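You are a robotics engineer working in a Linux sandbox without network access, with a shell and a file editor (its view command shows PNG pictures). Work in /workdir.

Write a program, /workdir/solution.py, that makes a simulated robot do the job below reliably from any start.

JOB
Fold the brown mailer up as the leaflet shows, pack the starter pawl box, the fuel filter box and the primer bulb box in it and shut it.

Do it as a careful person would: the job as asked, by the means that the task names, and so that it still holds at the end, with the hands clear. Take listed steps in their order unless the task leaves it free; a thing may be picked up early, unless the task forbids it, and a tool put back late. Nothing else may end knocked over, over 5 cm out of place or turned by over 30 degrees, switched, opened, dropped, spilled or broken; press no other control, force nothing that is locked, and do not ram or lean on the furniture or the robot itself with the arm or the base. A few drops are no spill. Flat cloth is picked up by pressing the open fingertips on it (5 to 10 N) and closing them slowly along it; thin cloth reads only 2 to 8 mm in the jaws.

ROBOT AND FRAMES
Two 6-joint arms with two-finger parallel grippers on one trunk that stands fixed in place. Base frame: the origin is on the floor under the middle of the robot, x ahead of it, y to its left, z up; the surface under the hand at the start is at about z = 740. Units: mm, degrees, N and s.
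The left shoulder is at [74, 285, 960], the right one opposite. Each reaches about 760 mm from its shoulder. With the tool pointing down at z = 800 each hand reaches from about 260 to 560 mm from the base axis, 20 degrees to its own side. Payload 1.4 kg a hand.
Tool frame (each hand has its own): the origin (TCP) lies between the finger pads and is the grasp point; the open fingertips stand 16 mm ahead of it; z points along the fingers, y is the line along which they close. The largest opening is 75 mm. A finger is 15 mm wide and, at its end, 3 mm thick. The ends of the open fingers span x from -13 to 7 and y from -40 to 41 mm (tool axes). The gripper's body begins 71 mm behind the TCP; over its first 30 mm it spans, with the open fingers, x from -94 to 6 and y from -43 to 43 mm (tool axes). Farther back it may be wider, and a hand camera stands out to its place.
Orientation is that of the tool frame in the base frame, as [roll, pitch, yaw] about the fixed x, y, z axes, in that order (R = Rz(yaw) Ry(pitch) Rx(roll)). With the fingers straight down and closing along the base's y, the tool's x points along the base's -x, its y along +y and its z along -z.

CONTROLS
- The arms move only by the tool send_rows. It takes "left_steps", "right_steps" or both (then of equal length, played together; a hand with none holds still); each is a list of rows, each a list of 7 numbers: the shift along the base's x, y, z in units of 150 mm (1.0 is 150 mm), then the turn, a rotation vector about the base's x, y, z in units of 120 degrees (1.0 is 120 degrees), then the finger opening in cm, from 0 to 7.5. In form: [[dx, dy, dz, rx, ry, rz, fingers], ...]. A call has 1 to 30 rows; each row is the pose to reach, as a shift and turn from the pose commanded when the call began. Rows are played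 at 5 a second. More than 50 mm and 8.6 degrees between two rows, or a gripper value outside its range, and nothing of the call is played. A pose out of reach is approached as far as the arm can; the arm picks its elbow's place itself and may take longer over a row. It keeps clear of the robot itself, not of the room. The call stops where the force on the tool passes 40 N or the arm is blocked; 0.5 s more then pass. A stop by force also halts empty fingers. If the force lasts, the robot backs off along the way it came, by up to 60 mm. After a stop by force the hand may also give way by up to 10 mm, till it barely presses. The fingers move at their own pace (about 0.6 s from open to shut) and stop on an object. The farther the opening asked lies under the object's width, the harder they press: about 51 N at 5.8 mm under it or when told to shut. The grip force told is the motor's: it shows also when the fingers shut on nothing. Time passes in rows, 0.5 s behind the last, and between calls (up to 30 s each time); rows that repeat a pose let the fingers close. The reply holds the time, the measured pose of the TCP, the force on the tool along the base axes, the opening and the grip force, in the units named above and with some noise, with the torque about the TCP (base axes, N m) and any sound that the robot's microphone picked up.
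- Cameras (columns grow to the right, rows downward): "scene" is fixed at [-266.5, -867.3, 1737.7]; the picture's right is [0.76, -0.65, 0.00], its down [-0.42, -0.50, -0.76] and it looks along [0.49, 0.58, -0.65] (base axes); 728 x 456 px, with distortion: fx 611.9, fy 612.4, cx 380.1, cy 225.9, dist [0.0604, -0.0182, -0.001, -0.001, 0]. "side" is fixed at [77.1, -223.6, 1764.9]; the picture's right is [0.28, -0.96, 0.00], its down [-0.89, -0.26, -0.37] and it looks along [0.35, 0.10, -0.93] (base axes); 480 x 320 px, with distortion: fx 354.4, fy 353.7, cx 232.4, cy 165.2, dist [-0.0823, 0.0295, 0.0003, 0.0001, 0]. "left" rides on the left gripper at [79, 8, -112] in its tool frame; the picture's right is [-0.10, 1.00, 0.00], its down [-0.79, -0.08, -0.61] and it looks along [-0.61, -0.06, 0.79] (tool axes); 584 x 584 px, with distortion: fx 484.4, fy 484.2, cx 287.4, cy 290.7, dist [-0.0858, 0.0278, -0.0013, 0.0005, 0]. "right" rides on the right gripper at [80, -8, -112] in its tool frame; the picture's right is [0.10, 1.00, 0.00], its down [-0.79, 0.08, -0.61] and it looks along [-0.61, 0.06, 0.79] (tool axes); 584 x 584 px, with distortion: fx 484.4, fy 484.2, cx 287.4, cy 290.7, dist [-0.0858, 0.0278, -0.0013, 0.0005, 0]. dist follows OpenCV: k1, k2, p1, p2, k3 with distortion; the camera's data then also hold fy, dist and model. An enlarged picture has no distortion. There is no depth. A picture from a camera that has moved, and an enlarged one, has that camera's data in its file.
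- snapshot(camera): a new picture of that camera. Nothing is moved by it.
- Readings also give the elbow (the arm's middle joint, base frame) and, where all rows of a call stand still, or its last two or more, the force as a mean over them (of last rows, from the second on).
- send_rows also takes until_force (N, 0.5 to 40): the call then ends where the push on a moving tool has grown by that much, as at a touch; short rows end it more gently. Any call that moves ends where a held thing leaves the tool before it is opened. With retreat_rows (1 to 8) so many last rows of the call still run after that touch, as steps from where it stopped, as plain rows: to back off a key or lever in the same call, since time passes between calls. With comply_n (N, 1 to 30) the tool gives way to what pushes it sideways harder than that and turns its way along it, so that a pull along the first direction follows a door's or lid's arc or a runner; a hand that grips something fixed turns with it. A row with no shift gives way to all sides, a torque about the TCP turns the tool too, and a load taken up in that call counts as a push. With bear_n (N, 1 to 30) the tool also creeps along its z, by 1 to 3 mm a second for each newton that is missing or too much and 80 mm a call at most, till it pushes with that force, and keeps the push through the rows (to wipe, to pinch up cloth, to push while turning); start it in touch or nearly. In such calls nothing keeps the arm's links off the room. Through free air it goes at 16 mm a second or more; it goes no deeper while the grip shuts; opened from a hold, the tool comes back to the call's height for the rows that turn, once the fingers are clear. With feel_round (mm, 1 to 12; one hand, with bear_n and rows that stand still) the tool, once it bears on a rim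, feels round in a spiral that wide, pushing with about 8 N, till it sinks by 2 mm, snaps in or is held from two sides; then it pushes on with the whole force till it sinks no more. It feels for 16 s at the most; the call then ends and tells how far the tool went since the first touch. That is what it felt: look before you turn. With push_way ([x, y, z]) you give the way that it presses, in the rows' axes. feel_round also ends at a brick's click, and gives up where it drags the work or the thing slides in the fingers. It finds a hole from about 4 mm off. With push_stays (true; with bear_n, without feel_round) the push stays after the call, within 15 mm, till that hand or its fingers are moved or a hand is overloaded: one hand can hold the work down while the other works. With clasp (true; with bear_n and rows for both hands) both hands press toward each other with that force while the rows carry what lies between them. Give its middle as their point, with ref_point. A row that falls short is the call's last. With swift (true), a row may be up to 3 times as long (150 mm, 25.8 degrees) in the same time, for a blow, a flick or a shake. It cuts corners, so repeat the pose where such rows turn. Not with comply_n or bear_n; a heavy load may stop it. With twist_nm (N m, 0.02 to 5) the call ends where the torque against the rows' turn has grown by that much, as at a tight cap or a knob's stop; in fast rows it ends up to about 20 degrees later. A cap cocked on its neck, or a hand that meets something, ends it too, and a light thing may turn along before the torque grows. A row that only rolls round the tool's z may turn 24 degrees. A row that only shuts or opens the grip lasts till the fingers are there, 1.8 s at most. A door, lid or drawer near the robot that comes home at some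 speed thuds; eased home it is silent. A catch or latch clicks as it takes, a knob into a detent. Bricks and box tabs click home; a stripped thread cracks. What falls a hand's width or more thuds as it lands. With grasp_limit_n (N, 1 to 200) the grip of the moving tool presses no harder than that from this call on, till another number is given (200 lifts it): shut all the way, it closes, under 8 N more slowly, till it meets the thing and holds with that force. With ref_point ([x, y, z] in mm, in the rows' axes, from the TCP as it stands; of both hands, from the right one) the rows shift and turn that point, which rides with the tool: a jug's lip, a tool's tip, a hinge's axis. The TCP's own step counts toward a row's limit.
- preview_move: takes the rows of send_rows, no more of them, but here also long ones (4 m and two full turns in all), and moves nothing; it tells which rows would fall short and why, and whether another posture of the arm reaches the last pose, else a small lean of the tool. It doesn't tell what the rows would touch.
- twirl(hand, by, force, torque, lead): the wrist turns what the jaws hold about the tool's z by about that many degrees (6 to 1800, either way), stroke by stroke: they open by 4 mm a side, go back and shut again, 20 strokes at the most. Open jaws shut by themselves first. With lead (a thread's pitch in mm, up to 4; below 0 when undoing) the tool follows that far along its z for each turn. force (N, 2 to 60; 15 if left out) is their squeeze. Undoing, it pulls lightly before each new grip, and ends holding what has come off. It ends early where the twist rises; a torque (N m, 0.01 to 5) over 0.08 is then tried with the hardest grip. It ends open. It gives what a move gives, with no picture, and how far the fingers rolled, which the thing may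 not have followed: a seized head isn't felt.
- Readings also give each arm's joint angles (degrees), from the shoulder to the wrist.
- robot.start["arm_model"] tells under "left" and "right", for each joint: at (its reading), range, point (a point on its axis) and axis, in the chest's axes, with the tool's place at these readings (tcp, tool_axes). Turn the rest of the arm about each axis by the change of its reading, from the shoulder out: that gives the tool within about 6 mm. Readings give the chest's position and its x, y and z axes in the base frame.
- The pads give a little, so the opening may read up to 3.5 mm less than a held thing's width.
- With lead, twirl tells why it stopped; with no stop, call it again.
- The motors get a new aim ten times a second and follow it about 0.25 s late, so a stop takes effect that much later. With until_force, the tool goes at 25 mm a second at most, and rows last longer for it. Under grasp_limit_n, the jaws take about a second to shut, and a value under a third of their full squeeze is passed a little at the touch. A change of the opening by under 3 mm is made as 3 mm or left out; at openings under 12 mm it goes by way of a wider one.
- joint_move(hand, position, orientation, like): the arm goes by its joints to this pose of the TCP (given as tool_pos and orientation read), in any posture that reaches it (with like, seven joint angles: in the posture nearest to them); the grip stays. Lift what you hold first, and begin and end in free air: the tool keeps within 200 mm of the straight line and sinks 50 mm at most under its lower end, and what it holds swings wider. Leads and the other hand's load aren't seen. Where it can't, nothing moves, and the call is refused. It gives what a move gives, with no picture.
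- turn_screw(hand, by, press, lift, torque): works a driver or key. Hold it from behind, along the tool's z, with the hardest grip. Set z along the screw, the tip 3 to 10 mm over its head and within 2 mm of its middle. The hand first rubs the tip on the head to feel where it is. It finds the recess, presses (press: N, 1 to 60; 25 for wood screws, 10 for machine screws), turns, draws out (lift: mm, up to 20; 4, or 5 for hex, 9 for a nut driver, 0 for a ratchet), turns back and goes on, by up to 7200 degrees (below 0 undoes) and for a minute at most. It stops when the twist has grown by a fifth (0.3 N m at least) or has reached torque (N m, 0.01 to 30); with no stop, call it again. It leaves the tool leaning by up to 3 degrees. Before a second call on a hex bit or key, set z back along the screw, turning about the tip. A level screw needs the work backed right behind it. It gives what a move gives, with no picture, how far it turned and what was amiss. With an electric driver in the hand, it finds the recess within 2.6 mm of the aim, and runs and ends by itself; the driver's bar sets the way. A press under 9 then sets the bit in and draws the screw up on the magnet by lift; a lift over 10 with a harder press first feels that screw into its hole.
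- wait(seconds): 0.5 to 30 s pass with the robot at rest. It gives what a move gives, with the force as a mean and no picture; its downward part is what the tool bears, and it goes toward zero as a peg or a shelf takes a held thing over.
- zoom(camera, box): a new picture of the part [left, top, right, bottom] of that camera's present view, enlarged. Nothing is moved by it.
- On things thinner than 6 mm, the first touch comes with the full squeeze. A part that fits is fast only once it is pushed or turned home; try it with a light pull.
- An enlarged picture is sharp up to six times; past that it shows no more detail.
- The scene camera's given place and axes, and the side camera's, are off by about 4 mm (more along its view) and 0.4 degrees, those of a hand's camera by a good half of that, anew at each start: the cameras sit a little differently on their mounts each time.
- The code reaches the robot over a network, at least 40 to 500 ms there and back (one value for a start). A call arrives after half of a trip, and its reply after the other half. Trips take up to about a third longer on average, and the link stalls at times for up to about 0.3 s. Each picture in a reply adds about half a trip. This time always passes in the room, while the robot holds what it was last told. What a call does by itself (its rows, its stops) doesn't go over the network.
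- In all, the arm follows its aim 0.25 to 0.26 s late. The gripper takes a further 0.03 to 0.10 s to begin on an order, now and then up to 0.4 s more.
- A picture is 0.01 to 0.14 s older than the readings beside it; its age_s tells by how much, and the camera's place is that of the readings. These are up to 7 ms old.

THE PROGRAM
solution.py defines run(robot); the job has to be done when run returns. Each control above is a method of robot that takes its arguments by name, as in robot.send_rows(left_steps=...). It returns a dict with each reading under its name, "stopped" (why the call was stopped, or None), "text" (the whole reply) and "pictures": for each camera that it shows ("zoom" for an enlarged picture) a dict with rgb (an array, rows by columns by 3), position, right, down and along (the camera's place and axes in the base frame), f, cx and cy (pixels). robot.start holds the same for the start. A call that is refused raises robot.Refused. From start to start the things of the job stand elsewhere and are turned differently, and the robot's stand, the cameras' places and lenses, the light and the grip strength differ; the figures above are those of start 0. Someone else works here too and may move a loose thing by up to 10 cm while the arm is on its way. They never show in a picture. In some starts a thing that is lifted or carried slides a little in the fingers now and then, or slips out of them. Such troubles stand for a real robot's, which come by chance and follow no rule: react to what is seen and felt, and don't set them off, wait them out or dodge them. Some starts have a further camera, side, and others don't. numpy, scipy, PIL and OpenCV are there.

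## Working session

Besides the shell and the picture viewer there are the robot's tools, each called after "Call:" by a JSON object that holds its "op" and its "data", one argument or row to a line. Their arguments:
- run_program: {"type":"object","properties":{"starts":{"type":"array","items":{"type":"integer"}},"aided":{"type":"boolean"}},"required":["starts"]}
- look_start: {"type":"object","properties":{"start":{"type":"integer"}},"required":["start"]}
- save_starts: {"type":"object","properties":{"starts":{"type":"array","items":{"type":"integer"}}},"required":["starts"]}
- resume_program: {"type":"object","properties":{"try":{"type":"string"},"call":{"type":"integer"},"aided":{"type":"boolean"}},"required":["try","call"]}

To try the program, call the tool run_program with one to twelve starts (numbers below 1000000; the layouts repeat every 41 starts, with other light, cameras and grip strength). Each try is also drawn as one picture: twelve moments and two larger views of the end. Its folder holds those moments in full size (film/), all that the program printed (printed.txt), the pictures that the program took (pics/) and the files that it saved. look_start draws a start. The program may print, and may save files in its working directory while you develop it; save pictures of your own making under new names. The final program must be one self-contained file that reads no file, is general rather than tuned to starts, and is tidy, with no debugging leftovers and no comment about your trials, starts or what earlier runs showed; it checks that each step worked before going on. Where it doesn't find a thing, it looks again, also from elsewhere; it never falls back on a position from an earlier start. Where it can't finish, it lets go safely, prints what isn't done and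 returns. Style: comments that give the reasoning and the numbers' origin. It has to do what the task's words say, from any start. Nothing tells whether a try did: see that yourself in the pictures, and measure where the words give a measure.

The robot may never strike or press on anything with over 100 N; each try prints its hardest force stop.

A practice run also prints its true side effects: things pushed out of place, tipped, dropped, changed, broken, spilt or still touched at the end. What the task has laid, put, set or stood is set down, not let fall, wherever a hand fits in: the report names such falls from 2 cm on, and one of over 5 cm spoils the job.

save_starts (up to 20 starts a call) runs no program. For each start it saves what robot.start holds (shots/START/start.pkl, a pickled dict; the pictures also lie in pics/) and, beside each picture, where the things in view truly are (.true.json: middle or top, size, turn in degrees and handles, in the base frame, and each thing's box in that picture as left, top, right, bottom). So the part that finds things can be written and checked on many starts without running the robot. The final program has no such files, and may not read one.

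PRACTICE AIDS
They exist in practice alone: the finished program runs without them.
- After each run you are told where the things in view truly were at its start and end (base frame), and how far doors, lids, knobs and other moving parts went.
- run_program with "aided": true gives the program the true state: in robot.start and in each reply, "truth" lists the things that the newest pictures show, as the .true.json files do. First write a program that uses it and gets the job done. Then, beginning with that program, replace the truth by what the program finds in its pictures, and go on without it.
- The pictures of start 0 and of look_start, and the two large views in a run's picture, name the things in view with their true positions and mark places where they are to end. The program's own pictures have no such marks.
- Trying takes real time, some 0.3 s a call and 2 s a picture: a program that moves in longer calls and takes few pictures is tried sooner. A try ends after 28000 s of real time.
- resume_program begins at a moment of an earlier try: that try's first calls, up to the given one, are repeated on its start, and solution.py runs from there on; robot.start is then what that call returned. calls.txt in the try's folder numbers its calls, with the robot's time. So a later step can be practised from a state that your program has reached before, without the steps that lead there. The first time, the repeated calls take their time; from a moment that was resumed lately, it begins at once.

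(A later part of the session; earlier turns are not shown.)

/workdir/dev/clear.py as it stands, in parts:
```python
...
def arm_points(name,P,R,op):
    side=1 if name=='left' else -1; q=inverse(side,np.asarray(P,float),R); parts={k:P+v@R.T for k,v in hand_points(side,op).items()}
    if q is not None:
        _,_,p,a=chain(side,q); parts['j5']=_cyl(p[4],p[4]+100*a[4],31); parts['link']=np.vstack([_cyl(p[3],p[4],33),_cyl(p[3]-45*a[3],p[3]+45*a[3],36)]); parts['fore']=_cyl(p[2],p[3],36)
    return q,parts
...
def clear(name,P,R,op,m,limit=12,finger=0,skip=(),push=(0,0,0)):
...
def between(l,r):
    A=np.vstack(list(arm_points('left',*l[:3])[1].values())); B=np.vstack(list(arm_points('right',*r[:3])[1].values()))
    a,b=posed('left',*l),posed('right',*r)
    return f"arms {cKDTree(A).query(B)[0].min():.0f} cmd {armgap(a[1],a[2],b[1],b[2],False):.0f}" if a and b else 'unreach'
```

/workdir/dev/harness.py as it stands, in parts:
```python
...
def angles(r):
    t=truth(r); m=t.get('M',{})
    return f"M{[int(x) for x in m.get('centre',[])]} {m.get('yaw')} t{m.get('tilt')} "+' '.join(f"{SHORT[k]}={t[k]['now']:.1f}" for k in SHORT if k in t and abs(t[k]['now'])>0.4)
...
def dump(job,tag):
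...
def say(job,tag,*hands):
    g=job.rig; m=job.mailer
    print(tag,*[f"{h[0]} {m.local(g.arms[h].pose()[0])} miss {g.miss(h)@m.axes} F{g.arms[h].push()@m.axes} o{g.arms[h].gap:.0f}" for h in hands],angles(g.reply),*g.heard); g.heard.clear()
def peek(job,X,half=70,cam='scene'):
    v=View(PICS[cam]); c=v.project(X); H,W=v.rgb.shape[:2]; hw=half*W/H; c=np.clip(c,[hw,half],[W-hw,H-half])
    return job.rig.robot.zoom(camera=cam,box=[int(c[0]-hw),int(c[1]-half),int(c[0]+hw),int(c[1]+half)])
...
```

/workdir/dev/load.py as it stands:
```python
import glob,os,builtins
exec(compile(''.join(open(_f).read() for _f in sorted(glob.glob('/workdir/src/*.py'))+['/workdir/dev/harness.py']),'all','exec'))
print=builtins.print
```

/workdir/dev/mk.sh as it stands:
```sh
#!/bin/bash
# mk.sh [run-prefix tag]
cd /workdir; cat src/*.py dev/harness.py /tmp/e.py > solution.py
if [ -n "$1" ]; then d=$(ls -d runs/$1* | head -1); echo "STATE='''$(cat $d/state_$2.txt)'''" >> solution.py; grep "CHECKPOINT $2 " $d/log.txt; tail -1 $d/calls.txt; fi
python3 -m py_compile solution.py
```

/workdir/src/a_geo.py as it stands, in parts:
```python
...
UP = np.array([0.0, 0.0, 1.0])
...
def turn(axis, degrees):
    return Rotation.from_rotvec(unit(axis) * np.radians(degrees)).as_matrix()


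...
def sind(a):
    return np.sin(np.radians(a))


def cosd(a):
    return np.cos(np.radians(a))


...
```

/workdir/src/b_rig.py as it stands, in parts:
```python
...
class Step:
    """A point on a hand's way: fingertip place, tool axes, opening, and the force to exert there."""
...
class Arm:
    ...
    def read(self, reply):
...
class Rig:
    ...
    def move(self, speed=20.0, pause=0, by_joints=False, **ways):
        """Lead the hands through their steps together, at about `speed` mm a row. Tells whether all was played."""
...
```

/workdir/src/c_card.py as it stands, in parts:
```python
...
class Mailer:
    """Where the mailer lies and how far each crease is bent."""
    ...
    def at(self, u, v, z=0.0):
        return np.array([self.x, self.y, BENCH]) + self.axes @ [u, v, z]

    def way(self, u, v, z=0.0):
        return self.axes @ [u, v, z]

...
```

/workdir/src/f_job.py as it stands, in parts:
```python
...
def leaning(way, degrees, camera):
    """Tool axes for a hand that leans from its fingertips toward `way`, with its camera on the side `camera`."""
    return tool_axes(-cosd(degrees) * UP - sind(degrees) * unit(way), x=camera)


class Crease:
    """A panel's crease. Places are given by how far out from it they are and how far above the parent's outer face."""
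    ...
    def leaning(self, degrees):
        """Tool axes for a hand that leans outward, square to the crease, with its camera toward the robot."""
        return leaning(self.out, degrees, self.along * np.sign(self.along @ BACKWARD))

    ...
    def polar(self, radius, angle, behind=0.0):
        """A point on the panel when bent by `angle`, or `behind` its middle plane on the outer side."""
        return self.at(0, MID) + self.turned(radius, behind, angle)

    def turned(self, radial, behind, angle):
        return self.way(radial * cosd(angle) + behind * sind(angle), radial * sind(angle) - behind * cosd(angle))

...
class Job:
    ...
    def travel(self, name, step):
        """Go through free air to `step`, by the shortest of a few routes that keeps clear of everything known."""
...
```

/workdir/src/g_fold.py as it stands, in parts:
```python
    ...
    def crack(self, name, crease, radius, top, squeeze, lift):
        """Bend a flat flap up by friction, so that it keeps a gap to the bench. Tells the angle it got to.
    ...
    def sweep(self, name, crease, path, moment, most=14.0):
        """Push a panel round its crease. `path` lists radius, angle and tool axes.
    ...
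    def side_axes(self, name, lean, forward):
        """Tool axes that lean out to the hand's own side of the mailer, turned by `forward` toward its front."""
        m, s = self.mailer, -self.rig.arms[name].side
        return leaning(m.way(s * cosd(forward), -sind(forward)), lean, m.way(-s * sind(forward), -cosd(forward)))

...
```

```bash
cd /workdir && cat dev/show.sh dev/mont.py dev/clear.py && dev/mk.sh 041 walls && ls runs | tail -8 && ls start0/pics
```

```text
#!/bin/bash
d=$(ls -dt /workdir/runs/* | head -1); echo $d; date; cat $d/log.txt 2>/dev/null || find $d -name log.txt -exec cat {} \;
tail -5 $d/printed.txt
import sys,glob,cv2,numpy as np,os
# usage: mont.py run cols width [pattern|indices]
run=sys.argv[1]
if run=='last': run=sorted(glob.glob('/workdir/runs/*'),key=os.path.getmtime)[-1]
else: run=sorted(glob.glob(f'/workdir/runs/{run}*'))[0]
cols=int(sys.argv[2]); W=int(sys.argv[3])
fs=sorted(glob.glob(run+'/pics/*.png'))
fs=[f for f in fs if not os.path.basename(f).startswith('000')]
for a in sys.argv[4:]:
    if a=='film': fs=sorted(glob.glob(run+'/film/*.png'))
    elif ':' in a: fs=fs[slice(*[int(x) if x else None for x in a.split(':')])]
    elif a[0].isdigit(): fs=[fs[int(x)] for x in a.split(',') if x]
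    else: fs=[f for f in fs if any(x in os.path.basename(f) for x in a.split(','))]
ims=[]
for f in fs:
    im=cv2.imread(f); im=cv2.resize(im,(W,int(im.shape[0]*W/im.shape[1])),interpolation=cv2.INTER_AREA)
    cv2.putText(im,os.path.basename(f)[:-4],(3,14),0,0.5,(0,255,255),1); ims.append(im)
rows=[]
for i in range(0,len(ims),cols):
    r=ims[i:i+cols]; H=max(x.shape[0] for x in r)
    r=[np.pad(x,((0,H-x.shape[0]),(0,0),(0,0))) for x in r]+[np.zeros((H,W,3),np.uint8)]*(cols-len(r))
    rows.append(np.hstack(r))
cv2.imwrite('/tmp/m.png',np.vstack(rows)); print(run,len(ims))
exec(open('/workdir/dev/load.py').read())
def _box(x,y,z,d=5):
    g=np.stack(np.meshgrid(*[np.linspace(a,b,max(2,int(abs(b-a)/d)+1)) for a,b in (x,y,z)],indexing='ij'),-1)
    m=np.zeros(g.shape[:3],bool); m[[0,-1]]=1; m[:,[0,-1]]=1; m[:,:,[0,-1]]=1; return g[m]
def _cyl(a,b,r):
    a,b=np.array(a,float),np.array(b,float); w=unit(b-a); e=unit(cross(w,[.3,.5,.8])); f=cross(w,e); t=np.radians(np.arange(0,360,15))
    ring=np.cos(t)[:,None]*e+np.sin(t)[:,None]*f
    return np.vstack([p+r*ring for p in np.linspace(a,b,int(np.linalg.norm(b-a)/6)+2)]+[p+k*r*ring for p in(a,b) for k in(0,.35,.7)])
def _finger():
    out=[]
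    for z in np.arange(0,73.1,2):
        lo=np.interp(z,[0,21,40,51,59,63,73],[-6,-23,-41,-56,-76,-96,-96]); th=np.interp(z,[0,20,60,73],[3,6.5,25,26])
        out.append(_box((lo,7),(0,th),(-z,-z),4))
    return np.vstack(out)
FG=_finger()
def hand_points(side,op):
    parts={'f+':FG+[0,op/2,0],'f-':(FG+[0,op/2,0])*[1,-1,1],'rack':_box((-96,8),(-max(40,op/2+26),max(40,op/2+26)),(-86,-74)),'rail':_box((-94,7),(-43,43),(-98,-84)),
      'motor':np.vstack([_cyl((-44,0,-98),(-44,0,-212),29),_box((-95,-73),(-15,15),(-122,-98))]),'cam':np.vstack([_box((73,99),(8*side-13,8*side+13),(-150,-124)),_cyl((-15,0,-135),(80,8*side,-135),5)])}
    return parts
def arm_points(name,P,R,op):
    side=1 if name=='left' else -1; q=inverse(side,np.asarray(P,float),R); parts={k:P+v@R.T for k,v in hand_points(side,op).items()}
    if q is not None:
        _,_,p,a=chain(side,q); parts['j5']=_cyl(p[4],p[4]+100*a[4],31); parts['link']=np.vstack([_cyl(p[3],p[4],33),_cyl(p[3]-45*a[3],p[3]+45*a[3],36)]); parts['fore']=_cyl(p[2],p[3],36)
    return q,parts
def _poly_dist(poly,X):
    poly=np.array(poly,float); a=poly; b=np.roll(poly,-1,0); d=X[:,None]-a; e=b-a
    t=np.clip((d*e).sum(2)/np.maximum((e*e).sum(1),1e-9),0,1); dist=np.linalg.norm(d-t[...,None]*e,axis=2).min(1)
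    c=((a[:,1]>X[:,None,1])!=(b[:,1]>X[:,None,1]))&(X[:,None,0]<a[:,0]+(X[:,None,1]-a[:,1])*e[:,0]/np.where(e[:,1]==0,1e-9,e[:,1]))
    return np.where(c.sum(1)%2==1,0,dist)
def clear(name,P,R,op,m,limit=12,finger=0,skip=(),push=(0,0,0)):
    P=np.asarray(P,float)-finger*op/2*R[:,1]; side=1 if name=='left' else -1
    q,parts=arm_points(name,P,R,op); out=[]
    names=np.concatenate([[k]*len(v) for k,v in parts.items()]); X=np.vstack(list(parts.values()))
    for n,(Rp,t) in m.frames().items():
        if n in skip: continue
        L=(X-t)@Rp; near=abs(L[:,2]-MID)<limit+2
        if not near.any(): continue
        d=np.hypot(_poly_dist(PANELS[n][3],L[near,:2]),np.maximum(abs(L[near,2]-MID)-MID,0)); i=d.argmin()
        if d[i]<limit:
            T=(X[near][d<d[i]+.7]-P)@R; out.append(f"{n}:{d[i]:.0f}({names[near][i]} x{T[:,0].mean():.0f} z{T[:,2].max():.0f}..{T[:,2].min():.0f})")
    far=np.linalg.norm(X-P,axis=1)>40+op/2; low=X[far,2].min()-BENCH
    if low<limit: out.append(f"bench:{low:.0f}")
    if q is None: return 'UNREACH '+' '.join(out)
    c=posed(name,P,R,op,push)[1]
    return f"m{margin(q):.0f}/{margin(c):.0f} b{body_clearance(side,c):.0f} "+' '.join(out)
def between(l,r):
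    A=np.vstack(list(arm_points('left',*l[:3])[1].values())); B=np.vstack(list(arm_points('right',*r[:3])[1].values()))
    a,b=posed('left',*l),posed('right',*r)
    return f"arms {cKDTree(A).query(B)[0].min():.0f} cmd {armgap(a[1],a[2],b[1],b[2],False):.0f}" if a and b else 'unreach'
CHECKPOINT walls clock 215.9 calls 41
118 215.9 s wait
039_start2
040_start2
041_start2
042_start2
043_start2
044_start2
045_start2
046_start2
000_left.json
000_left.png
000_right.json
000_right.png
000_scene.json
000_scene.png
000_side.json
000_side.png
```

View /workdir/start0/pics/000_scene.png

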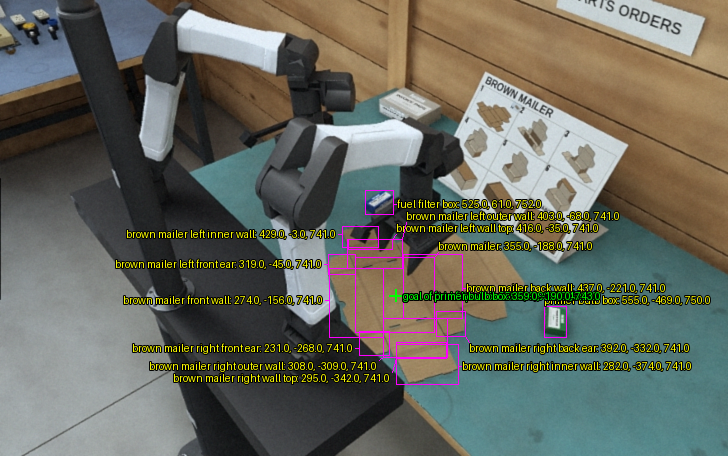

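Call:
{"op": "resume_program", "data": {
  "try": "044_start2",
  "call": 155,
  "aided": true
}}

```text
start 2: the program ran to its end; ended at 402 s after 55 calls; force stops 0; side effects: order is still touched; picture: runs/047_start2/film.png
truly, at the start (base frame, mm): brown mailer middle [376.0, -56.0, 741.0], turned 164.0 degrees; starter pawl box middle [261.0, 216.0, 751.0], turned 105.0 degrees; brown mailer inside top [375.0, -60.0, 743.0], turned 164.0 degrees; fuel filter box middle [390.0, 234.0, 752.0], turned -103.0 degrees; primer bulb box middle [212.0, -384.0, 750.0], turned -133.0 degrees; brown mailer right front ear middle [285.0, 60.0, 741.0], turned to -0.0 degrees (shut 90.0, open 0.0); brown mailer back wall middle [352.0, -141.0, 741.0], turned to -0.0 degrees (shut 90.0, open 0.0); brown mailer lid middle [328.0, -224.0, 741.0], turned to -0.0 degrees (shut 90.0, open 0.0); brown mailer right back ear middle [237.0, -106.0, 741.0], turned to 0.0 degrees (shut 90.0, open 0.0); brown mailer right lid wing middle [222.0, -194.0, 741.0], turned to 0.0 degrees (shut 90.0, open 0.0); brown mailer front wall middle [400.0, 28.0, 741.0], turned to 0.0 degrees (shut 90.0, open 0.0); brown mailer right outer wall middle [251.0, -20.0, 741.0], turned to -0.0 degrees (shut 90.0, open 0.0); brown mailer tuck flap middle [305.0, -303.0, 741.0], turned to -0.0 degrees (shut 90.0, open 0.0); brown mailer right wall top middle [217.0, -11.0, 741.0], turned to 0.0 degrees (shut 90.0, open 0.0); brown mailer right inner wall middle [185.0, -1.0, 741.0], turned to 0.0 degrees (shut 90.0, open 0.0); brown mailer left lid wing middle [434.0, -255.0, 741.0], turned to 0.0 degrees (shut 90.0, open 0.0)
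truly, at the end (base frame, mm): brown mailer middle [408.0, 4.0, 741.0], turned -88.0 degrees; starter pawl box middle [308.0, 466.0, 751.0], turned 105.0 degrees; brown mailer inside top [412.0, 4.0, 743.0], turned -88.0 degrees; fuel filter box middle [418.0, 472.0, 752.0], turned -103.0 degrees; primer bulb box middle [212.0, -384.0, 750.0], turned -133.0 degrees; brown mailer front wall middle [339.0, 2.0, 770.0], turned to 66.3 degrees (shut 90.0, open 0.0); brown mailer left front ear middle [334.0, 122.0, 768.0], turned to -4.6 degrees (shut 90.0, open 0.0); brown mailer left outer wall middle [404.0, 134.0, 742.0], turned to 0.1 degrees (shut 90.0, open 0.0); brown mailer back wall middle [481.0, 6.0, 768.0], turned to 57.2 degrees (shut 90.0, open 0.0); brown mailer left back ear middle [477.0, 126.0, 767.0], turned to -0.6 degrees (shut 90.0, open 0.0); brown mailer right front ear middle [365.0, -91.0, 779.0], turned to 92.3 degrees (shut 90.0, open 0.0); brown mailer left inner wall middle [402.0, 203.0, 742.0], turned to 0.2 degrees (shut 90.0, open 0.0); brown mailer right back ear middle [462.0, -94.0, 780.0], turned to 79.3 degrees (shut 90.0, open 0.0); brown mailer lid middle [530.0, 7.0, 839.0], turned to -3.1 degrees (shut 90.0, open 0.0); brown mailer left lid wing middle [527.0, 118.0, 839.0], turned to -0.0 degrees (shut 90.0, open 0.0); brown mailer right outer wall middle [411.0, -126.0, 741.0], turned to -0.0 degrees (shut 90.0, open 0.0)
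truly, parts that move: brown mailer right front ear turns from 90 (shut) to 0 (open) degrees: -0 at the start, -7.5 to 172 on the way, 92.3 at the end; brown mailer back wall turns from 90 (shut) to 0 (open) degrees: -0 at the start, -0 to 86.6 on the way, 57.2 at the end; brown mailer lid turns from 90 (shut) to 0 (open) degrees: -0 at the start, -3.4 to -0 on the way, -3.1 at the end; brown mailer right back ear turns from 90 (shut) to 0 (open) degrees: 0 at the start, -0.7 to 151.2 on the way, 79.3 at the end; brown mailer right lid wing turns from 90 (shut) to 0 (open) degrees: 0 at the start, 0 to 1.1 on the way, 1.1 at the end; brown mailer front wall turns from 90 (shut) to 0 (open) degrees: 0 at the start, 0 to 94.6 on the way, 66.3 at the end; brown mailer right outer wall turns from 90 (shut) to 0 (open) degrees: -0 at the start, -0 to 0.1 on the way, -0 at the end; brown mailer tuck flap turns from 90 (shut) to 0 (open) degrees: -0 at the start, -1.4 to -0 on the way, -1.4 at the end
```

```bash
cd /workdir && dev/show.sh
```

```text
/workdir/runs/047_start2
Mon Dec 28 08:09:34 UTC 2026
 M[373, -55, 741] 165.0 t0 B=77.7 L=-2.9 T=-1.4 RFe=-7.5 RBe=-0.7 LBe=-0.7 Rw=1.1
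travel left 0.0 1 [127.9  37.6]
pinched ('left', -45, 1) 9 l [-44.9 -60.8  36.4] miss [ 0.1 -0.7  0.1] F[-0.1  0.1 -0.6] o11 M[373, -55, 741] 165.0 t0 F=83.9 B=77.7 L=-2.9 RFe=-7.5 RBe=-0.7 LBe=-0.7
carried l [  42.  -100.    37.9] miss [ 0.3  0.1 -1.5] F[ 0.  -0.1  0.2] o2 M[398, -9, 742] -111.0 t1 F=83.6 B=70.7 L=-3.4 RFe=-7.5 RBe=-0.7 LBe=-0.7
travel left 0.0 1 [ 51.3 124.4]
travel left 0.0 1 [124.4  38. ]
pinched ('left', -45, -1) 11 l [-45.7 -60.1  36.8] miss [-0.7  0.   0.5] F[ 0.  -0.  -0.2] o2 M[398, -9, 742] -111.0 t0 F=83.9 B=70.8 L=-3.2 RFe=-7.5 RBe=-0.6 LBe=-0.6
carried l [-34.1 -69.9  39. ] miss [-1.1  0.4 -0.3] F[ 0.1 -0.4  1.2] o2 M[405, 2, 743] -90.0 t1 F=82.6 B=70.8 L=-3.2 RFe=-7.5 RBe=-0.6 LBe=-0.6
travel left 0.0 1 [ 51.4 124.4]
405.0 0.0 270.0
A M[405, 2, 741] -90.0 t0 RT=1.0 RI=1.0 RFe=-7.5 LFe=-7.5 LBe=-0.6 Rw=1.1
CHECKPOINT A clock 348.3 calls 24
travel left 0.0 1 [124.4  53.2]
hold l [-51.1 -21.7   4.9] miss [0.9 0.3 0.9] F[  0.2   0.3 -15.7] o4 M[405, 2, 741] -90.0 t0 F=82.6 B=71.0 L=-3.1 RFe=-7.5 LFe=-7.5 LBe=-0.6
travel right 0.0 1 [125.9 -10.1]
start r [135.   95.3  19.5] miss [ 0.1 -2.3 -3.7] F[0.  0.1 0.1] o0 M[405, 2, 741] -90.0 t0 F=82.6 B=71.0 RT=1.0 RI=1.0 RBe=-0.6 LFe=-7.5 LBe=-0.6 Rw=1.1
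backearR -16 r [129.1  79.8  24.6] miss [ 1.5  0.2 -2.5] F[-0.5  0.2 -0.3] o0 M[405, 2, 741] -90.0 t0 F=82.6 B=71.0 RT=1.0 RI=1.0 RBe=3.5 LFe=-7.5 LBe=-0.6 Rw=1.1
backearR 20 r [129.8  57.9  27.4] miss [-2.  -6.6 -3.1] F[-0.  -0.1  0.2] o0 M[405, 2, 741] -90.0 t0 F=82.6 B=86.6 RT=1.0 RI=1.0 RBe=14.5 LFe=-7.5 LBe=-0.6 Rw=1.1
backearR 51 r [124.6  38.5  33.4] miss [ -4.4 -10.6  -0.4] F[-1.3 -0.3 -0.6] o0 M[405, 2, 741] -90.0 t0 F=82.6 B=86.6 RT=1.0 RI=1.0 RFe=-7.5 RBe=44.4 LFe=-7.5 LBe=-0.6 Rw=1.1
backearR 72 r [114.7  29.1  37.9] miss [-5.1 -7.2  1.3] F[-1.6  0.1 -1.1] o0 M[405, 2, 741] -90.0 t0 F=82.6 B=86.6 RT=1.0 RI=1.0 RFe=-7.5 RBe=63.9 LFe=-7.5 LBe=-0.6 Rw=1.1
backearR 90 r [102.7  25.5  38.7] miss [-3.3 -3.   0.4] F[-1.6  0.5 -0.8] o0 M[405, 2, 741] -90.0 t0 F=82.6 B=81.6 RT=0.9 RI=1.0 RFe=-7.5 RBe=83.0 LFe=-7.5 LBe=-0.6 Rw=1.1
backearR 113 r [87.9 27.4 40.7] miss [-2.2  0.2  2.1] F[-1.7  1.1 -0.6] o0 M[405, 2, 741] -90.0 t0 F=82.6 B=74.0 RT=0.9 RI=1.0 RFe=-7.5 RBe=103.7 LFe=-7.5 LBe=-0.6 Rw=1.1
backearR 141 r [73.4 36.6 41.1] miss [-1.7  4.1  3.7] F[-0.9  0.8 -0.6] o0 M[405, 2, 741] -90.0 t0 F=82.6 B=68.5 RT=0.9 RFe=-7.5 RBe=124.9 LFe=-7.5 LBe=-0.6 Rw=1.1
backearR 166 r [65.3 49.7 42.9] miss [-0.4  8.8  7.3] F[-0.3  0.4 -0.4] o0 M[405, 2, 741] -90.0 t0 F=82.6 B=62.9 L=-3.1 RT=0.9 RFe=-7.5 RBe=141.2 LFe=-7.5 Rw=1.1
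backearR 196 r [65.3 65.4 41.2] miss [ 4.9 15.1  7.6] F[-0.8  1.4 -0.4] o0 M[405, 2, 741] -90.0 t0 F=82.6 B=53.0 L=-3.1 RT=0.9 RBe=151.2 LFe=-7.5 LBe=-0.6 Rw=1.1
done r [169.4 -20.3 109.7] miss [-0.6 -0.3 -0.3] F[ 0.2 -0.3  0.1] o0 M[405, 2, 741] -90.0 t0 F=82.6 B=56.8 RT=0.9 RI=1.0 RFe=-7.5 RBe=79.3 LFe=-7.5 LBe=-0.6
travel right 0.0 1 [76.7 24.1]
start r [135.8 -96.5  27.1] miss [ 0.9 -1.6 -0.5] F[-1.2  0.  -1.5] o0 M[405, 2, 741] -90.0 t0 F=82.6 B=56.8 RT=0.9 RI=1.0 RFe=-7.5 LFe=-7.5 LBe=-0.6
frontearR -18 r [133.7 -80.8  30. ] miss [ 6.1 -4.2  0.5] F[-3.1  0.2 -3.1] o0 M[405, 2, 741] -90.0 t0 F=87.4 B=56.8 RT=0.9 RI=1.0 RFe=1.9 RBe=79.3 LFe=-7.5 LBe=-0.6
frontearR 14 r [133.5 -57.7  29.2] miss [ 1.8  3.5 -1.9] F[0.4 0.7 0.7] o0 M[405, 2, 741] -90.0 t0 F=94.6 B=56.8 RT=0.9 RI=1.0 RFe=19.1 RBe=79.3 LFe=-7.5 LBe=-0.6
frontearR 39 r [129.2 -42.   33.1] miss [0.2 3.6 0.3] F[-0.3  1.1  1. ] o0 M[406, 3, 741] -89.0 t0 F=94.4 B=57.0 RT=0.9 RI=1.0 RFe=31.0 RBe=79.3 LFe=-7.5 LBe=-0.6
frontearR 63 r [119.2 -29.4  36. ] miss [-0.7  3.2  1.9] F[-2.3  1.  -1.4] o0 M[408, 4, 741] -88.0 t0 F=92.9 B=57.2 RT=0.9 RI=1.0 RFe=46.7 RBe=79.3 LFe=-7.5 LBe=-0.6
frontearR 87 r [104.8 -27.7  36.5] miss [-1.2 -3.   1.4] F[-2.2  0.7 -1.6] o0 M[408, 4, 741] -88.0 t0 F=92.2 B=57.2 RT=0.9 RI=1.0 RFe=68.8 RBe=79.3 LFe=-7.5 LBe=-0.6
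frontearR 112 r [ 90.9 -28.4  34.3] miss [ 0.8 -5.1 -0.9] F[-2.4 -0.  -1.6] o0 M[408, 4, 741] -88.0 t0 F=83.5 B=57.2 RT=0.9 RI=1.0 RFe=103.2 RBe=79.3 LFe=-7.5 LBe=-0.6
frontearR 146 r [ 73.5 -35.4  33.7] miss [-1.6 -6.7 -0.9] F[-1.3 -0.1 -1.1] o0 M[408, 4, 741] -88.0 t0 F=69.4 B=57.2 RT=0.9 RI=1.0 RFe=138.0 RBe=79.3 LFe=-7.4 LBe=-0.6
frontearR 176 r [ 63.8 -49.4  33.5] miss [ -1.8 -12.1  -0.2] F[-1.  -0.3 -1.1] o0 M[408, 4, 741] -88.0 t0 F=64.9 B=57.2 RT=0.9 RI=0.9 RFe=165.9 RBe=79.3 LFe=-7.4 LBe=-0.6
frontearR 204 r [ 59.6 -66.9  32. ] miss [ -0.8 -20.2  -0.7] F[-1.  -0.9 -1.4] o0 M[408, 4, 741] -88.0 t0 F=43.1 B=57.2 RT=0.9 RFe=172.0 RBe=79.3 LFe=-4.6 LBe=-0.6
done r [170.5 -21.1 108.6] miss [ 0.5 -1.1 -1.4] F[-0.  -0.   0.1] o0 M[408, 4, 741] -88.0 t0 F=66.3 B=57.2 RT=0.9 RI=0.9 RFe=92.3 RBe=79.3 LFe=-4.6 LBe=-0.6
travel right 0.0 1 [ 64.7 122.4]
ears M[408, 4, 741] -88.0 t0 F=66.3 B=57.2 L=-3.1 RFe=92.3 RBe=79.3 LFe=-4.6 LBe=-0.6
CHECKPOINT earsR clock 400.8 calls 55
```

```bash
cd /workdir && python3 dev/mont.py last 2 700 zoom
```

```text
/workdir/runs/047_start2 2
```

View /tmp/m.png

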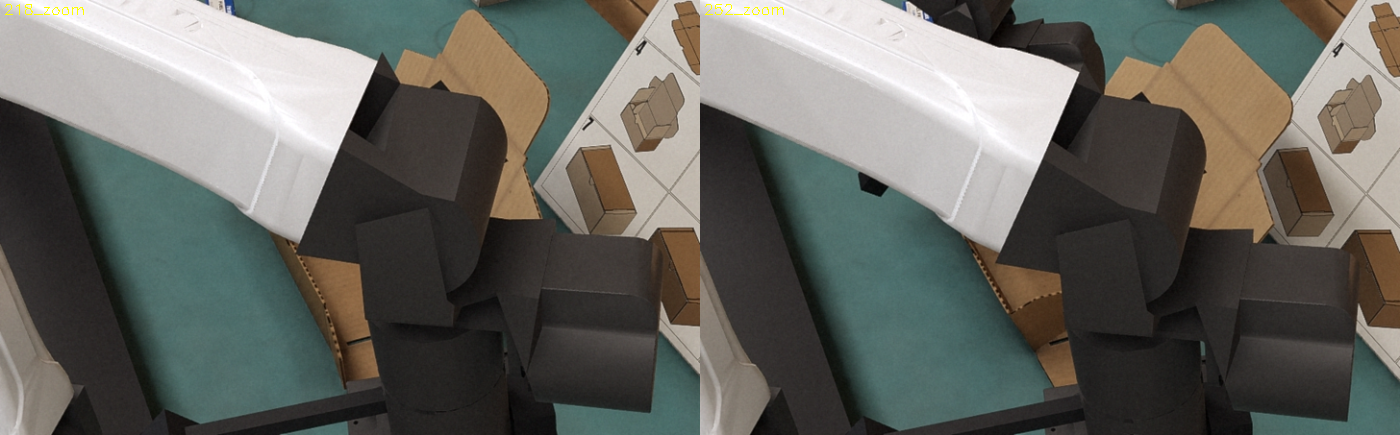

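```bash
cd /workdir && cat dev/load.py && cat > /tmp/c.py <<'EOF'
exec(open('/workdir/dev/clear.py').read())
m=Mailer(405,0,-90,dict(front=83,back=78,lid=-3,frontearR=88,backearR=88,frontearL=88,backearL=88))
hold=(m.at(-52,-22,4), leaning(m.way(0,-1),17,m.way(0,-1)),4,-15*UP)
print('hold',clear('left',*hold[:3],m))
for aside in (-20,-30):
  c=Crease(m,'outerR',aside); m.angles['outerR']=90
  for psi,lean,r in ((90,45,42),(120,45,42),(150,42,40),(180,30,40),(205,15,40),(230,3,40),(255,0,38),(270,0,36)):
    m.angles['topR']=min(90,psi-90); m.angles['innerR']=max(0,psi-180)
    t=min(180,psi); H=np.array([7*cosd(t),64.4+7*sind(t)]); tip=H+r*np.array([cosd(psi),sind(psi)])+2*np.array([sind(psi),-cosd(psi)])
    op=min(75,(3-tip[0])/cosd(lean)) if psi>140 else 40
    R=c.leaning(lean); f=-np.sign(R[:,1]@c.out); P=c.at(*tip)-f*op/2*R[:,1]
    print(aside,psi,lean,tip.round(),round(op),clear('right',P,R,op,m),between(hold,(P,R,op)))
EOF
python3 /tmp/c.py
```

```text
import glob,os,builtins
exec(compile(''.join(open(_f).read() for _f in sorted(glob.glob('/workdir/src/*.py'))+['/workdir/dev/harness.py']),'all','exec'))
print=builtins.print
hold m65/65 b79 floor:0(f+ x5 z0..-0) frontearL:10(rack x8 z-74..-74)
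-20 90 45 [  2. 113.] 40 m44/44 b140 innerR:0(f+ x0 z-0..-2) arms 97 cmd 101
-20 120 45 [-23. 108.] 40 m44/44 b138 topR:11(f- x1 z0..0) innerR:0(f+ x0 z-0..-0) wingR:12(f- x-96 z-64..-64) arms 75 cmd 77
-20 150 42 [-40.  90.] 57 m48/48 b130 outerR:1(f- x1 z0..0) topR:11(f- x-2 z-4..-10) innerR:0(f+ x0 z-0..-0) frontearR:3(f- x1 z0..0) wingR:6(rack x-96 z-74..-74) arms 65 cmd 61
-20 180 30 [-47.  66.] 58 m60/60 b130 lid:8(f+ x-96 z-64..-66) outerR:1(f- x1 z-0..-0) innerR:0(f+ x0 z0..0) frontearR:3(f- x1 z-0..-0) wingR:3(rack x-96 z-66..-74) arms 58 cmd 51
-20 205 15 [-44.  49.] 49 m50/50 b133 lid:5(f+ x-96 z-64..-66) tuck:0(j5 x-127 z-152..-162) outerR:1(f- x0 z-0..-2) topR:10(f- x-10 z-22..-28) innerR:0(f+ x0 z0..0) frontearR:3(f- x-1 z-0..-2) wingR:1(f- x-96 z-64..-66) arms 53 cmd 41
-20 230 3 [-34.  35.] 37 m42/42 b132 lid:2(f+ x-96 z-64..-66) tuck:0(j5 x-130 z-152..-182) outerR:1(f- x-2 z0..-12) topR:5(f- x-13 z-28..-34) innerR:0(f+ x0 z-0..-0) backearR:9(f- x-30 z-26..-30) frontearR:3(f- x-3 z0..-16) wingR:1(f- x-96 z-64..-66) arms 21 cmd 36
-20 255 0 [-19.  28.] 22 m41/41 b130 lid:0(f+ x-96 z-64..-66) tuck:0(j5 x-129 z-151..-193) outerR:1(f- x-9 z0..-36) topR:3(f- x-15 z-34..-38) innerR:1(f+ x0 z0..-2) backearR:5(f- x-32 z-30..-32) frontearR:3(f- x-1 z0..-30) wingR:0(f- x-96 z-64..-66) arms 19 cmd 41
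-20 270 0 [-9. 28.] 12 m42/42 b130 lid:0(f+ x-96 z-64..-66) tuck:0(j5 x-126 z-151..-193) outerR:1(f- x-9 z0..-36) topR:2(f+ x-15 z-34..-38) innerR:1(f+ x-9 z0..-36) backearR:5(f- x-32 z-30..-32) frontearR:3(f- x-1 z0..-30) wingR:0(f+ x-96 z-64..-66) arms 23 cmd 45
-30 90 45 [  2. 113.] 40 m44/44 b131 innerR:0(f+ x0 z-0..-2) arms 97 cmd 103
-30 120 45 [-23. 108.] 40 m44/44 b129 topR:11(f- x1 z0..0) innerR:0(f+ x0 z-0..-0) arms 75 cmd 79
-30 150 42 [-40.  90.] 57 m48/48 b121 outerR:1(f- x1 z0..0) topR:11(f- x-2 z-4..-10) innerR:0(f+ x0 z-0..-0) frontearR:4(f- x1 z0..0) arms 65 cmd 63
-30 180 30 [-47.  66.] 58 m60/60 b121 outerR:1(f- x1 z-0..-0) innerR:0(f+ x0 z0..0) frontearR:4(f- x1 z-0..-0) wingR:11(f- x-96 z-64..-68) arms 58 cmd 51
-30 205 15 [-44.  49.] 49 m52/52 b124 tuck:0(j5 x-135 z-152..-152) outerR:1(f- x0 z-0..-2) topR:10(f- x-10 z-22..-28) innerR:0(f+ x0 z0..0) frontearR:4(f- x-1 z-0..-2) wingR:10(f- x-96 z-64..-66) arms 48 cmd 40
-30 230 3 [-34.  35.] 37 m44/44 b123 lid:11(f+ x-96 z-64..-66) tuck:0(j5 x-138 z-152..-186) outerR:1(f- x-2 z0..-12) topR:5(f- x-13 z-28..-34) innerR:0(f+ x0 z-0..-0) frontearR:4(f- x-7 z0..-20) wingR:10(f- x-96 z-64..-66) arms 16 cmd 35
-30 255 0 [-19.  28.] 22 m43/43 b121 lid:9(f+ x-97 z-64..-151) tuck:0(j5 x-136 z-151..-193) outerR:1(f- x-9 z0..-36) topR:3(f- x-15 z-34..-38) innerR:1(f+ x0 z0..-2) backearR:12(f- x-37 z-34..-38) frontearR:3(f- x-9 z0..-32) wingR:9(f- x-96 z-64..-66) arms 13 cmd 39
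-30 270 0 [-9. 28.] 12 m43/43 b121 lid:10(f+ x-96 z-64..-66) tuck:0(j5 x-135 z-151..-190) outerR:1(f- x-9 z0..-36) topR:2(f+ x-15 z-34..-38) innerR:1(f+ x-9 z0..-36) backearR:12(f- x-37 z-34..-38) frontearR:3(f- x-9 z0..-32) wingR:10(f+ x-96 z-64..-66) arms 18 cmd 44
```

```bash
cd /workdir && sed -i 's/R=c.leaning(lean);/R=turn(m.way(1,0),16)@c.leaning(lean);/; s/for aside in (-20,-30)/for aside in (-5,-15)/' /tmp/c.py && python3 /tmp/c.py
```

```text
hold m65/65 b79 floor:0(f+ x5 z0..-0) frontearL:10(rack x8 z-74..-74)
-5 90 45 [  2. 113.] 40 m46/46 b126 innerR:0(f+ x0 z0..-2) arms 93 cmd 101
-5 120 45 [-23. 108.] 40 m48/48 b124 topR:11(f- x7 z0..0) innerR:0(f+ x3 z0..-2) arms 71 cmd 76
-5 150 42 [-40.  90.] 57 m52/52 b119 outerR:2(f- x0 z-0..-0) topR:8(f- x-10 z-2..-8) innerR:0(f+ x5 z0..-0) backearR:5(f- x-7 z-0..-2) frontearR:10(f- x7 z-0..-2) wingR:3(f- x-94 z-62..-64) arms 58 cmd 61
-5 180 30 [-47.  66.] 58 m55/55 b112 outerR:2(f- x1 z0..-0) innerR:0(f+ x6 z0..-2) backearR:4(f- x-7 z0..-2) frontearR:6(f- x7 z-0..-2) wingR:1(f- x-96 z-64..-64) arms 49 cmd 49
-5 205 15 [-44.  49.] 49 m61/61 b108 outerR:2(f- x0 z0..-2) topR:8(f- x-19 z-18..-22) innerR:0(f+ x6 z0..-2) backearR:7(f- x-12 z0..-16) frontearR:3(f- x7 z0..-2) wingR:7(f- x-96 z-64..-64) arms 42 cmd 37
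-5 230 3 [-34.  35.] 37 m62/62 b104 outerR:2(f- x-2 z-0..-12) topR:4(f- x-11 z-22..-36) innerR:0(f+ x6 z0..-2) backearR:6(f- x-21 z-16..-20) frontearR:3(f- x5 z-0..-14) arms 6 cmd 32
-5 255 0 [-19.  28.] 22 m62/62 b102 outerR:2(f- x-6 z-0..-40) topR:3(f- x-11 z-26..-42) innerR:0(f+ x4 z-0..-2) backearR:4(f- x-24 z-20..-24) frontearR:3(f- x4 z-0..-32) arms 2 cmd 37
-5 270 0 [-9. 28.] 12 m62/62 b102 outerR:1(f- x-6 z-0..-40) topR:2(f+ x-12 z-28..-42) innerR:1(f+ x-6 z-0..-40) backearR:4(f- x-24 z-20..-24) frontearR:3(f- x4 z-0..-32) arms 7 cmd 41
-15 90 45 [  2. 113.] 40 m46/46 b117 innerR:0(f+ x0 z0..-2) arms 92 cmd 102
-15 120 45 [-23. 108.] 40 m48/48 b115 topR:11(f- x7 z0..0) innerR:0(f+ x3 z0..-2) arms 70 cmd 78
-15 150 42 [-40.  90.] 57 m51/51 b109 outerR:2(f- x0 z-0..-0) topR:8(f- x-10 z-2..-8) innerR:0(f+ x5 z0..-0) frontearR:3(f- x7 z-0..-0) wingR:10(f- x-96 z-64..-64) arms 57 cmd 62
-15 180 30 [-47.  66.] 58 m53/53 b103 outerR:2(f- x1 z0..-0) innerR:0(f+ x6 z0..-2) frontearR:3(f- x5 z0..-0) wingR:10(f- x-96 z-64..-64) arms 48 cmd 48
-15 205 15 [-44.  49.] 49 m58/58 b98 outerR:2(f- x0 z0..-2) topR:8(f- x-19 z-18..-22) innerR:0(f+ x6 z0..-2) frontearR:3(f- x1 z0..-2) arms 39 cmd 37
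-15 230 3 [-34.  35.] 37 m63/63 b94 outerR:2(f- x-2 z-0..-12) topR:4(f- x-11 z-22..-36) innerR:0(f+ x6 z0..-2) frontearR:3(f- x-1 z-0..-12) arms 3 cmd 32
-15 255 0 [-19.  28.] 22 m62/62 b92 outerR:2(f- x-6 z-0..-40) topR:3(f- x-11 z-26..-42) innerR:0(f+ x4 z-0..-2) frontearR:3(f- x-0 z-0..-36) arms 2 cmd 36
-15 270 0 [-9. 28.] 12 m63/63 b92 outerR:1(f- x-6 z-0..-40) topR:2(f+ x-12 z-28..-42) innerR:1(f+ x-6 z-0..-40) frontearR:3(f- x-0 z-0..-36) arms 4 cmd 41
```

```bash
cd /workdir && cat > /tmp/c.py <<'EOF'
exec(open('/workdir/dev/clear.py').read())
m=Mailer(405,0,-90,dict(front=83,back=78,lid=-3,frontearR=88,backearR=88,frontearL=88,backearL=88))
c=Crease(m,'outerR',-12); m.angles['outerR']=90
def work(psi,lean,r):
    t=min(180,psi); H=np.array([7*cosd(t),64.4+7*sind(t)]); tip=H+r*np.array([cosd(psi),sind(psi)])+2*np.array([sind(psi),-cosd(psi)])
    op=min(75,(3-tip[0])/cosd(lean)) if psi>140 else 40
    R=turn(m.way(1,0),14)@c.leaning(lean); f=-np.sign(R[:,1]@c.out); P=c.at(*tip)-f*op/2*R[:,1]
    return P,R,op
W=work(255,0,38)
for u,v,fl,sl in ((-52,-22,17,0),(-52,-15,17,8),(-60,-15,17,5),(-45,-15,17,12),(-60,-10,20,8),(-52,-22,10,8)):
    R=turn(m.way(0,-1),sl)@leaning(m.way(0,-1),fl,m.way(0,-1))
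    hold=(m.at(u,v,4),R,4,-15*UP)
    A=arm_points('left',*hold[:3])[1]; B=arm_points('right',*W)[1]
    d=sorted((cKDTree(a).query(b)[0].min().round(),i,k) for i,a in A.items() for k,b in B.items())[:2]
    print(u,v,fl,sl,(R[:,2]@m.axes).round(2),clear('left',*hold[:3],m),d)
EOF
python3 /tmp/c.py
```

```text
-52 -22 17 0 [ 0.   0.3 -1. ] m65/65 b79 floor:0(f+ x5 z0..-0) frontearL:10(rack x8 z-74..-74) [(np.float64(2.0), 'j5', 'j5'), (np.float64(37.0), 'j5', 'link')]
-52 -15 17 8 [ 0.1  0.3 -0.9] m63/63 b86 floor:0(f+ x6 z0..-2) frontearL:4(rack x8 z-74..-74) [(np.float64(21.0), 'j5', 'j5'), (np.float64(69.0), 'j5', 'link')]
-60 -15 17 5 [ 0.1  0.3 -0.9] m64/64 b86 floor:0(f+ x5 z0..-2) backearL:10(f+ x-49 z-46..-50) frontearL:2(f+ x6 z-62..-68) [(np.float64(19.0), 'j5', 'j5'), (np.float64(67.0), 'j5', 'link')]
-45 -15 17 12 [ 0.2  0.3 -0.9] m61/61 b85 floor:0(f+ x5 z0..-2) frontearL:1(rack x8 z-74..-74) [(np.float64(27.0), 'j5', 'j5'), (np.float64(69.0), 'rail', 'rail')]
-60 -10 20 8 [ 0.1  0.3 -0.9] m59/59 b85 floor:0(f+ x6 z0..-2) backearL:7(f+ x-46 z-46..-48) frontearL:0(f+ x3 z-60..-70) [(np.float64(30.0), 'j5', 'j5'), (np.float64(74.0), 'j5', 'link')]
-52 -22 10 8 [ 0.1  0.2 -1. ] m64/64 b94 floor:0(f+ x5 z0..-0) lid:11(f+ x-96 z-64..-64) backearL:9(f+ x-71 z-56..-60) frontearL:6(f+ x4 z-64..-70) wingL:11(f+ x-96 z-64..-64) [(np.float64(15.0), 'j5', 'j5'), (np.float64(68.0), 'j5', 'rail')]
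```

```bash
cd /workdir && cat > /tmp/e.py <<'EOF'
def nudge(j,name):
    rig,m=j.rig,j.mailer; s=-rig.arms[name].side
    for wall,R in (('back',j.side_axes(name,50,5)),('front',j.side_axes(name,40,50))):
        c=Crease(m,wall,s*84)
        j.travel(name,Step(c.polar(38,42,10)+m.way(s*45,0,10),R,0))
        rig.move(**{name:[Step(c.polar(38,42,8)),Step(c.polar(38,70,8),push=c.turned(0,-1,70)),Step(c.polar(38,90,7),push=c.turned(0,-3,90))]},speed=12)
        say(j,'nudged '+wall,name)
        rig.move(**{name:[Step(c.polar(38,60,8)),Step(c.polar(38,60,8)+m.way(s*45,0,10))]})
        say(j,'left',name)
    m.angles.update(front=83,back=78)
def experiment(robot,j,g,m):
    nudge(j,'right')
    name='right'; c=Crease(m,'outerR',0)
    best=j.crack(name,c,130.4,26,6,2); print('best',best); say(j,'cracked',name)
    peek(j,j.mailer.at(100,0,30),110)
    dump(j,'crackR')
    g.move(right=[Step(c.at(154,60),c.leaning(52),0),Step(c.at(147,12))])
    g.move(right=[Step(c.at(145,5)),Step(c.at(105,5))],speed=10); say(j,'under',name)
    j.sweep(name,c,[(105,15,None),(100,30,None),(85,45,None),(55,60,None),(48,75,None),(48,90,None)],150)
    robot.snapshot(camera='side'); robot.snapshot(camera='right')
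    dump(j,'upR')
EOF
dev/mk.sh 047 earsR
```

```text
CHECKPOINT earsR clock 400.8 calls 55
210 401.2 s zoom
```

Call:
{"op": "resume_program", "data": {
  "try": "047_start2",
  "call": 210,
  "aided": true
}}

```text
start 2: the program ran to its end; ended at 452 s after 28 calls; force stops 0; side effects: order is still touched; picture: runs/048_start2/film.png
truly, at the start (base frame, mm): brown mailer middle [376.0, -56.0, 741.0], turned 164.0 degrees; starter pawl box middle [261.0, 216.0, 751.0], turned 105.0 degrees; brown mailer inside top [375.0, -60.0, 743.0], turned 164.0 degrees; fuel filter box middle [390.0, 234.0, 752.0], turned -103.0 degrees; primer bulb box middle [212.0, -384.0, 750.0], turned -133.0 degrees; brown mailer right front ear middle [285.0, 60.0, 741.0], turned to -0.0 degrees (shut 90.0, open 0.0); brown mailer back wall middle [352.0, -141.0, 741.0], turned to -0.0 degrees (shut 90.0, open 0.0); brown mailer lid middle [328.0, -224.0, 741.0], turned to -0.0 degrees (shut 90.0, open 0.0); brown mailer right back ear middle [237.0, -106.0, 741.0], turned to 0.0 degrees (shut 90.0, open 0.0); brown mailer right lid wing middle [222.0, -194.0, 741.0], turned to 0.0 degrees (shut 90.0, open 0.0); brown mailer front wall middle [400.0, 28.0, 741.0], turned to 0.0 degrees (shut 90.0, open 0.0); brown mailer right outer wall middle [251.0, -20.0, 741.0], turned to -0.0 degrees (shut 90.0, open 0.0); brown mailer tuck flap middle [305.0, -303.0, 741.0], turned to -0.0 degrees (shut 90.0, open 0.0); brown mailer right wall top middle [217.0, -11.0, 741.0], turned to 0.0 degrees (shut 90.0, open 0.0); brown mailer right inner wall middle [185.0, -1.0, 741.0], turned to 0.0 degrees (shut 90.0, open 0.0); brown mailer left lid wing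 middle [434.0, -255.0, 741.0], turned to 0.0 degrees (shut 90.0, open 0.0)
truly, at the end (base frame, mm): brown mailer middle [410.0, 7.0, 741.0], turned -86.0 degrees; starter pawl box middle [308.0, 466.0, 751.0], turned 105.0 degrees; brown mailer inside top [414.0, 8.0, 743.0], turned -86.0 degrees; fuel filter box middle [418.0, 472.0, 752.0], turned -103.0 degrees; primer bulb box middle [212.0, -384.0, 750.0], turned -133.0 degrees; brown mailer right front ear middle [382.0, -89.0, 774.0], turned to 92.2 degrees (shut 90.0, open 0.0); brown mailer right outer wall middle [419.0, -122.0, 742.0], turned to 0.6 degrees (shut 90.0, open 0.0); brown mailer front wall middle [350.0, 3.0, 773.0], turned to 83.4 degrees (shut 90.0, open 0.0); brown mailer right back ear middle [469.0, -88.0, 780.0], turned to 79.3 degrees (shut 90.0, open 0.0); brown mailer right wall top middle [421.0, -157.0, 742.0], turned to -0.2 degrees (shut 90.0, open 0.0); brown mailer left front ear middle [340.0, 123.0, 771.0], turned to -4.6 degrees (shut 90.0, open 0.0); brown mailer left outer wall middle [401.0, 137.0, 742.0], turned to 0.1 degrees (shut 90.0, open 0.0); brown mailer right inner wall middle [424.0, -191.0, 742.0], turned to -0.2 degrees (shut 90.0, open 0.0); brown mailer back wall middle [484.0, 12.0, 768.0], turned to 57.3 degrees (shut 90.0, open 0.0); brown mailer left wall top middle [399.0, 172.0, 742.0], turned to 0.2 degrees (shut 90.0, open 0.0); brown mailer left back ear middle [475.0, 132.0, 767.0], turned to -0.6 degrees (shut 90.0, open 0.0)
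truly, parts that move: brown mailer right front ear turns from 90 (shut) to 0 (open) degrees: -0 at the start, -7.5 to 172 on the way, 92.2 at the end; brown mailer back wall turns from 90 (shut) to 0 (open) degrees: -0 at the start, -0 to 86.6 on the way, 57.3 at the end; brown mailer lid turns from 90 (shut) to 0 (open) degrees: -0 at the start, -3.4 to -0 on the way, -3.1 at the end; brown mailer right back ear turns from 90 (shut) to 0 (open) degrees: 0 at the start, -0.7 to 151.2 on the way, 79.3 at the end; brown mailer right lid wing turns from 90 (shut) to 0 (open) degrees: 0 at the start, 0 to 1.4 on the way, 1.4 at the end; brown mailer front wall turns from 90 (shut) to 0 (open) degrees: 0 at the start, 0 to 94.6 on the way, 83.4 at the end; brown mailer right outer wall turns from 90 (shut) to 0 (open) degrees: -0 at the start, -0 to 12.4 on the way, 0.6 at the end; brown mailer tuck flap turns from 90 (shut) to 0 (open) degrees: -0 at the start, -1.4 to -0 on the way, -1.4 at the end
```

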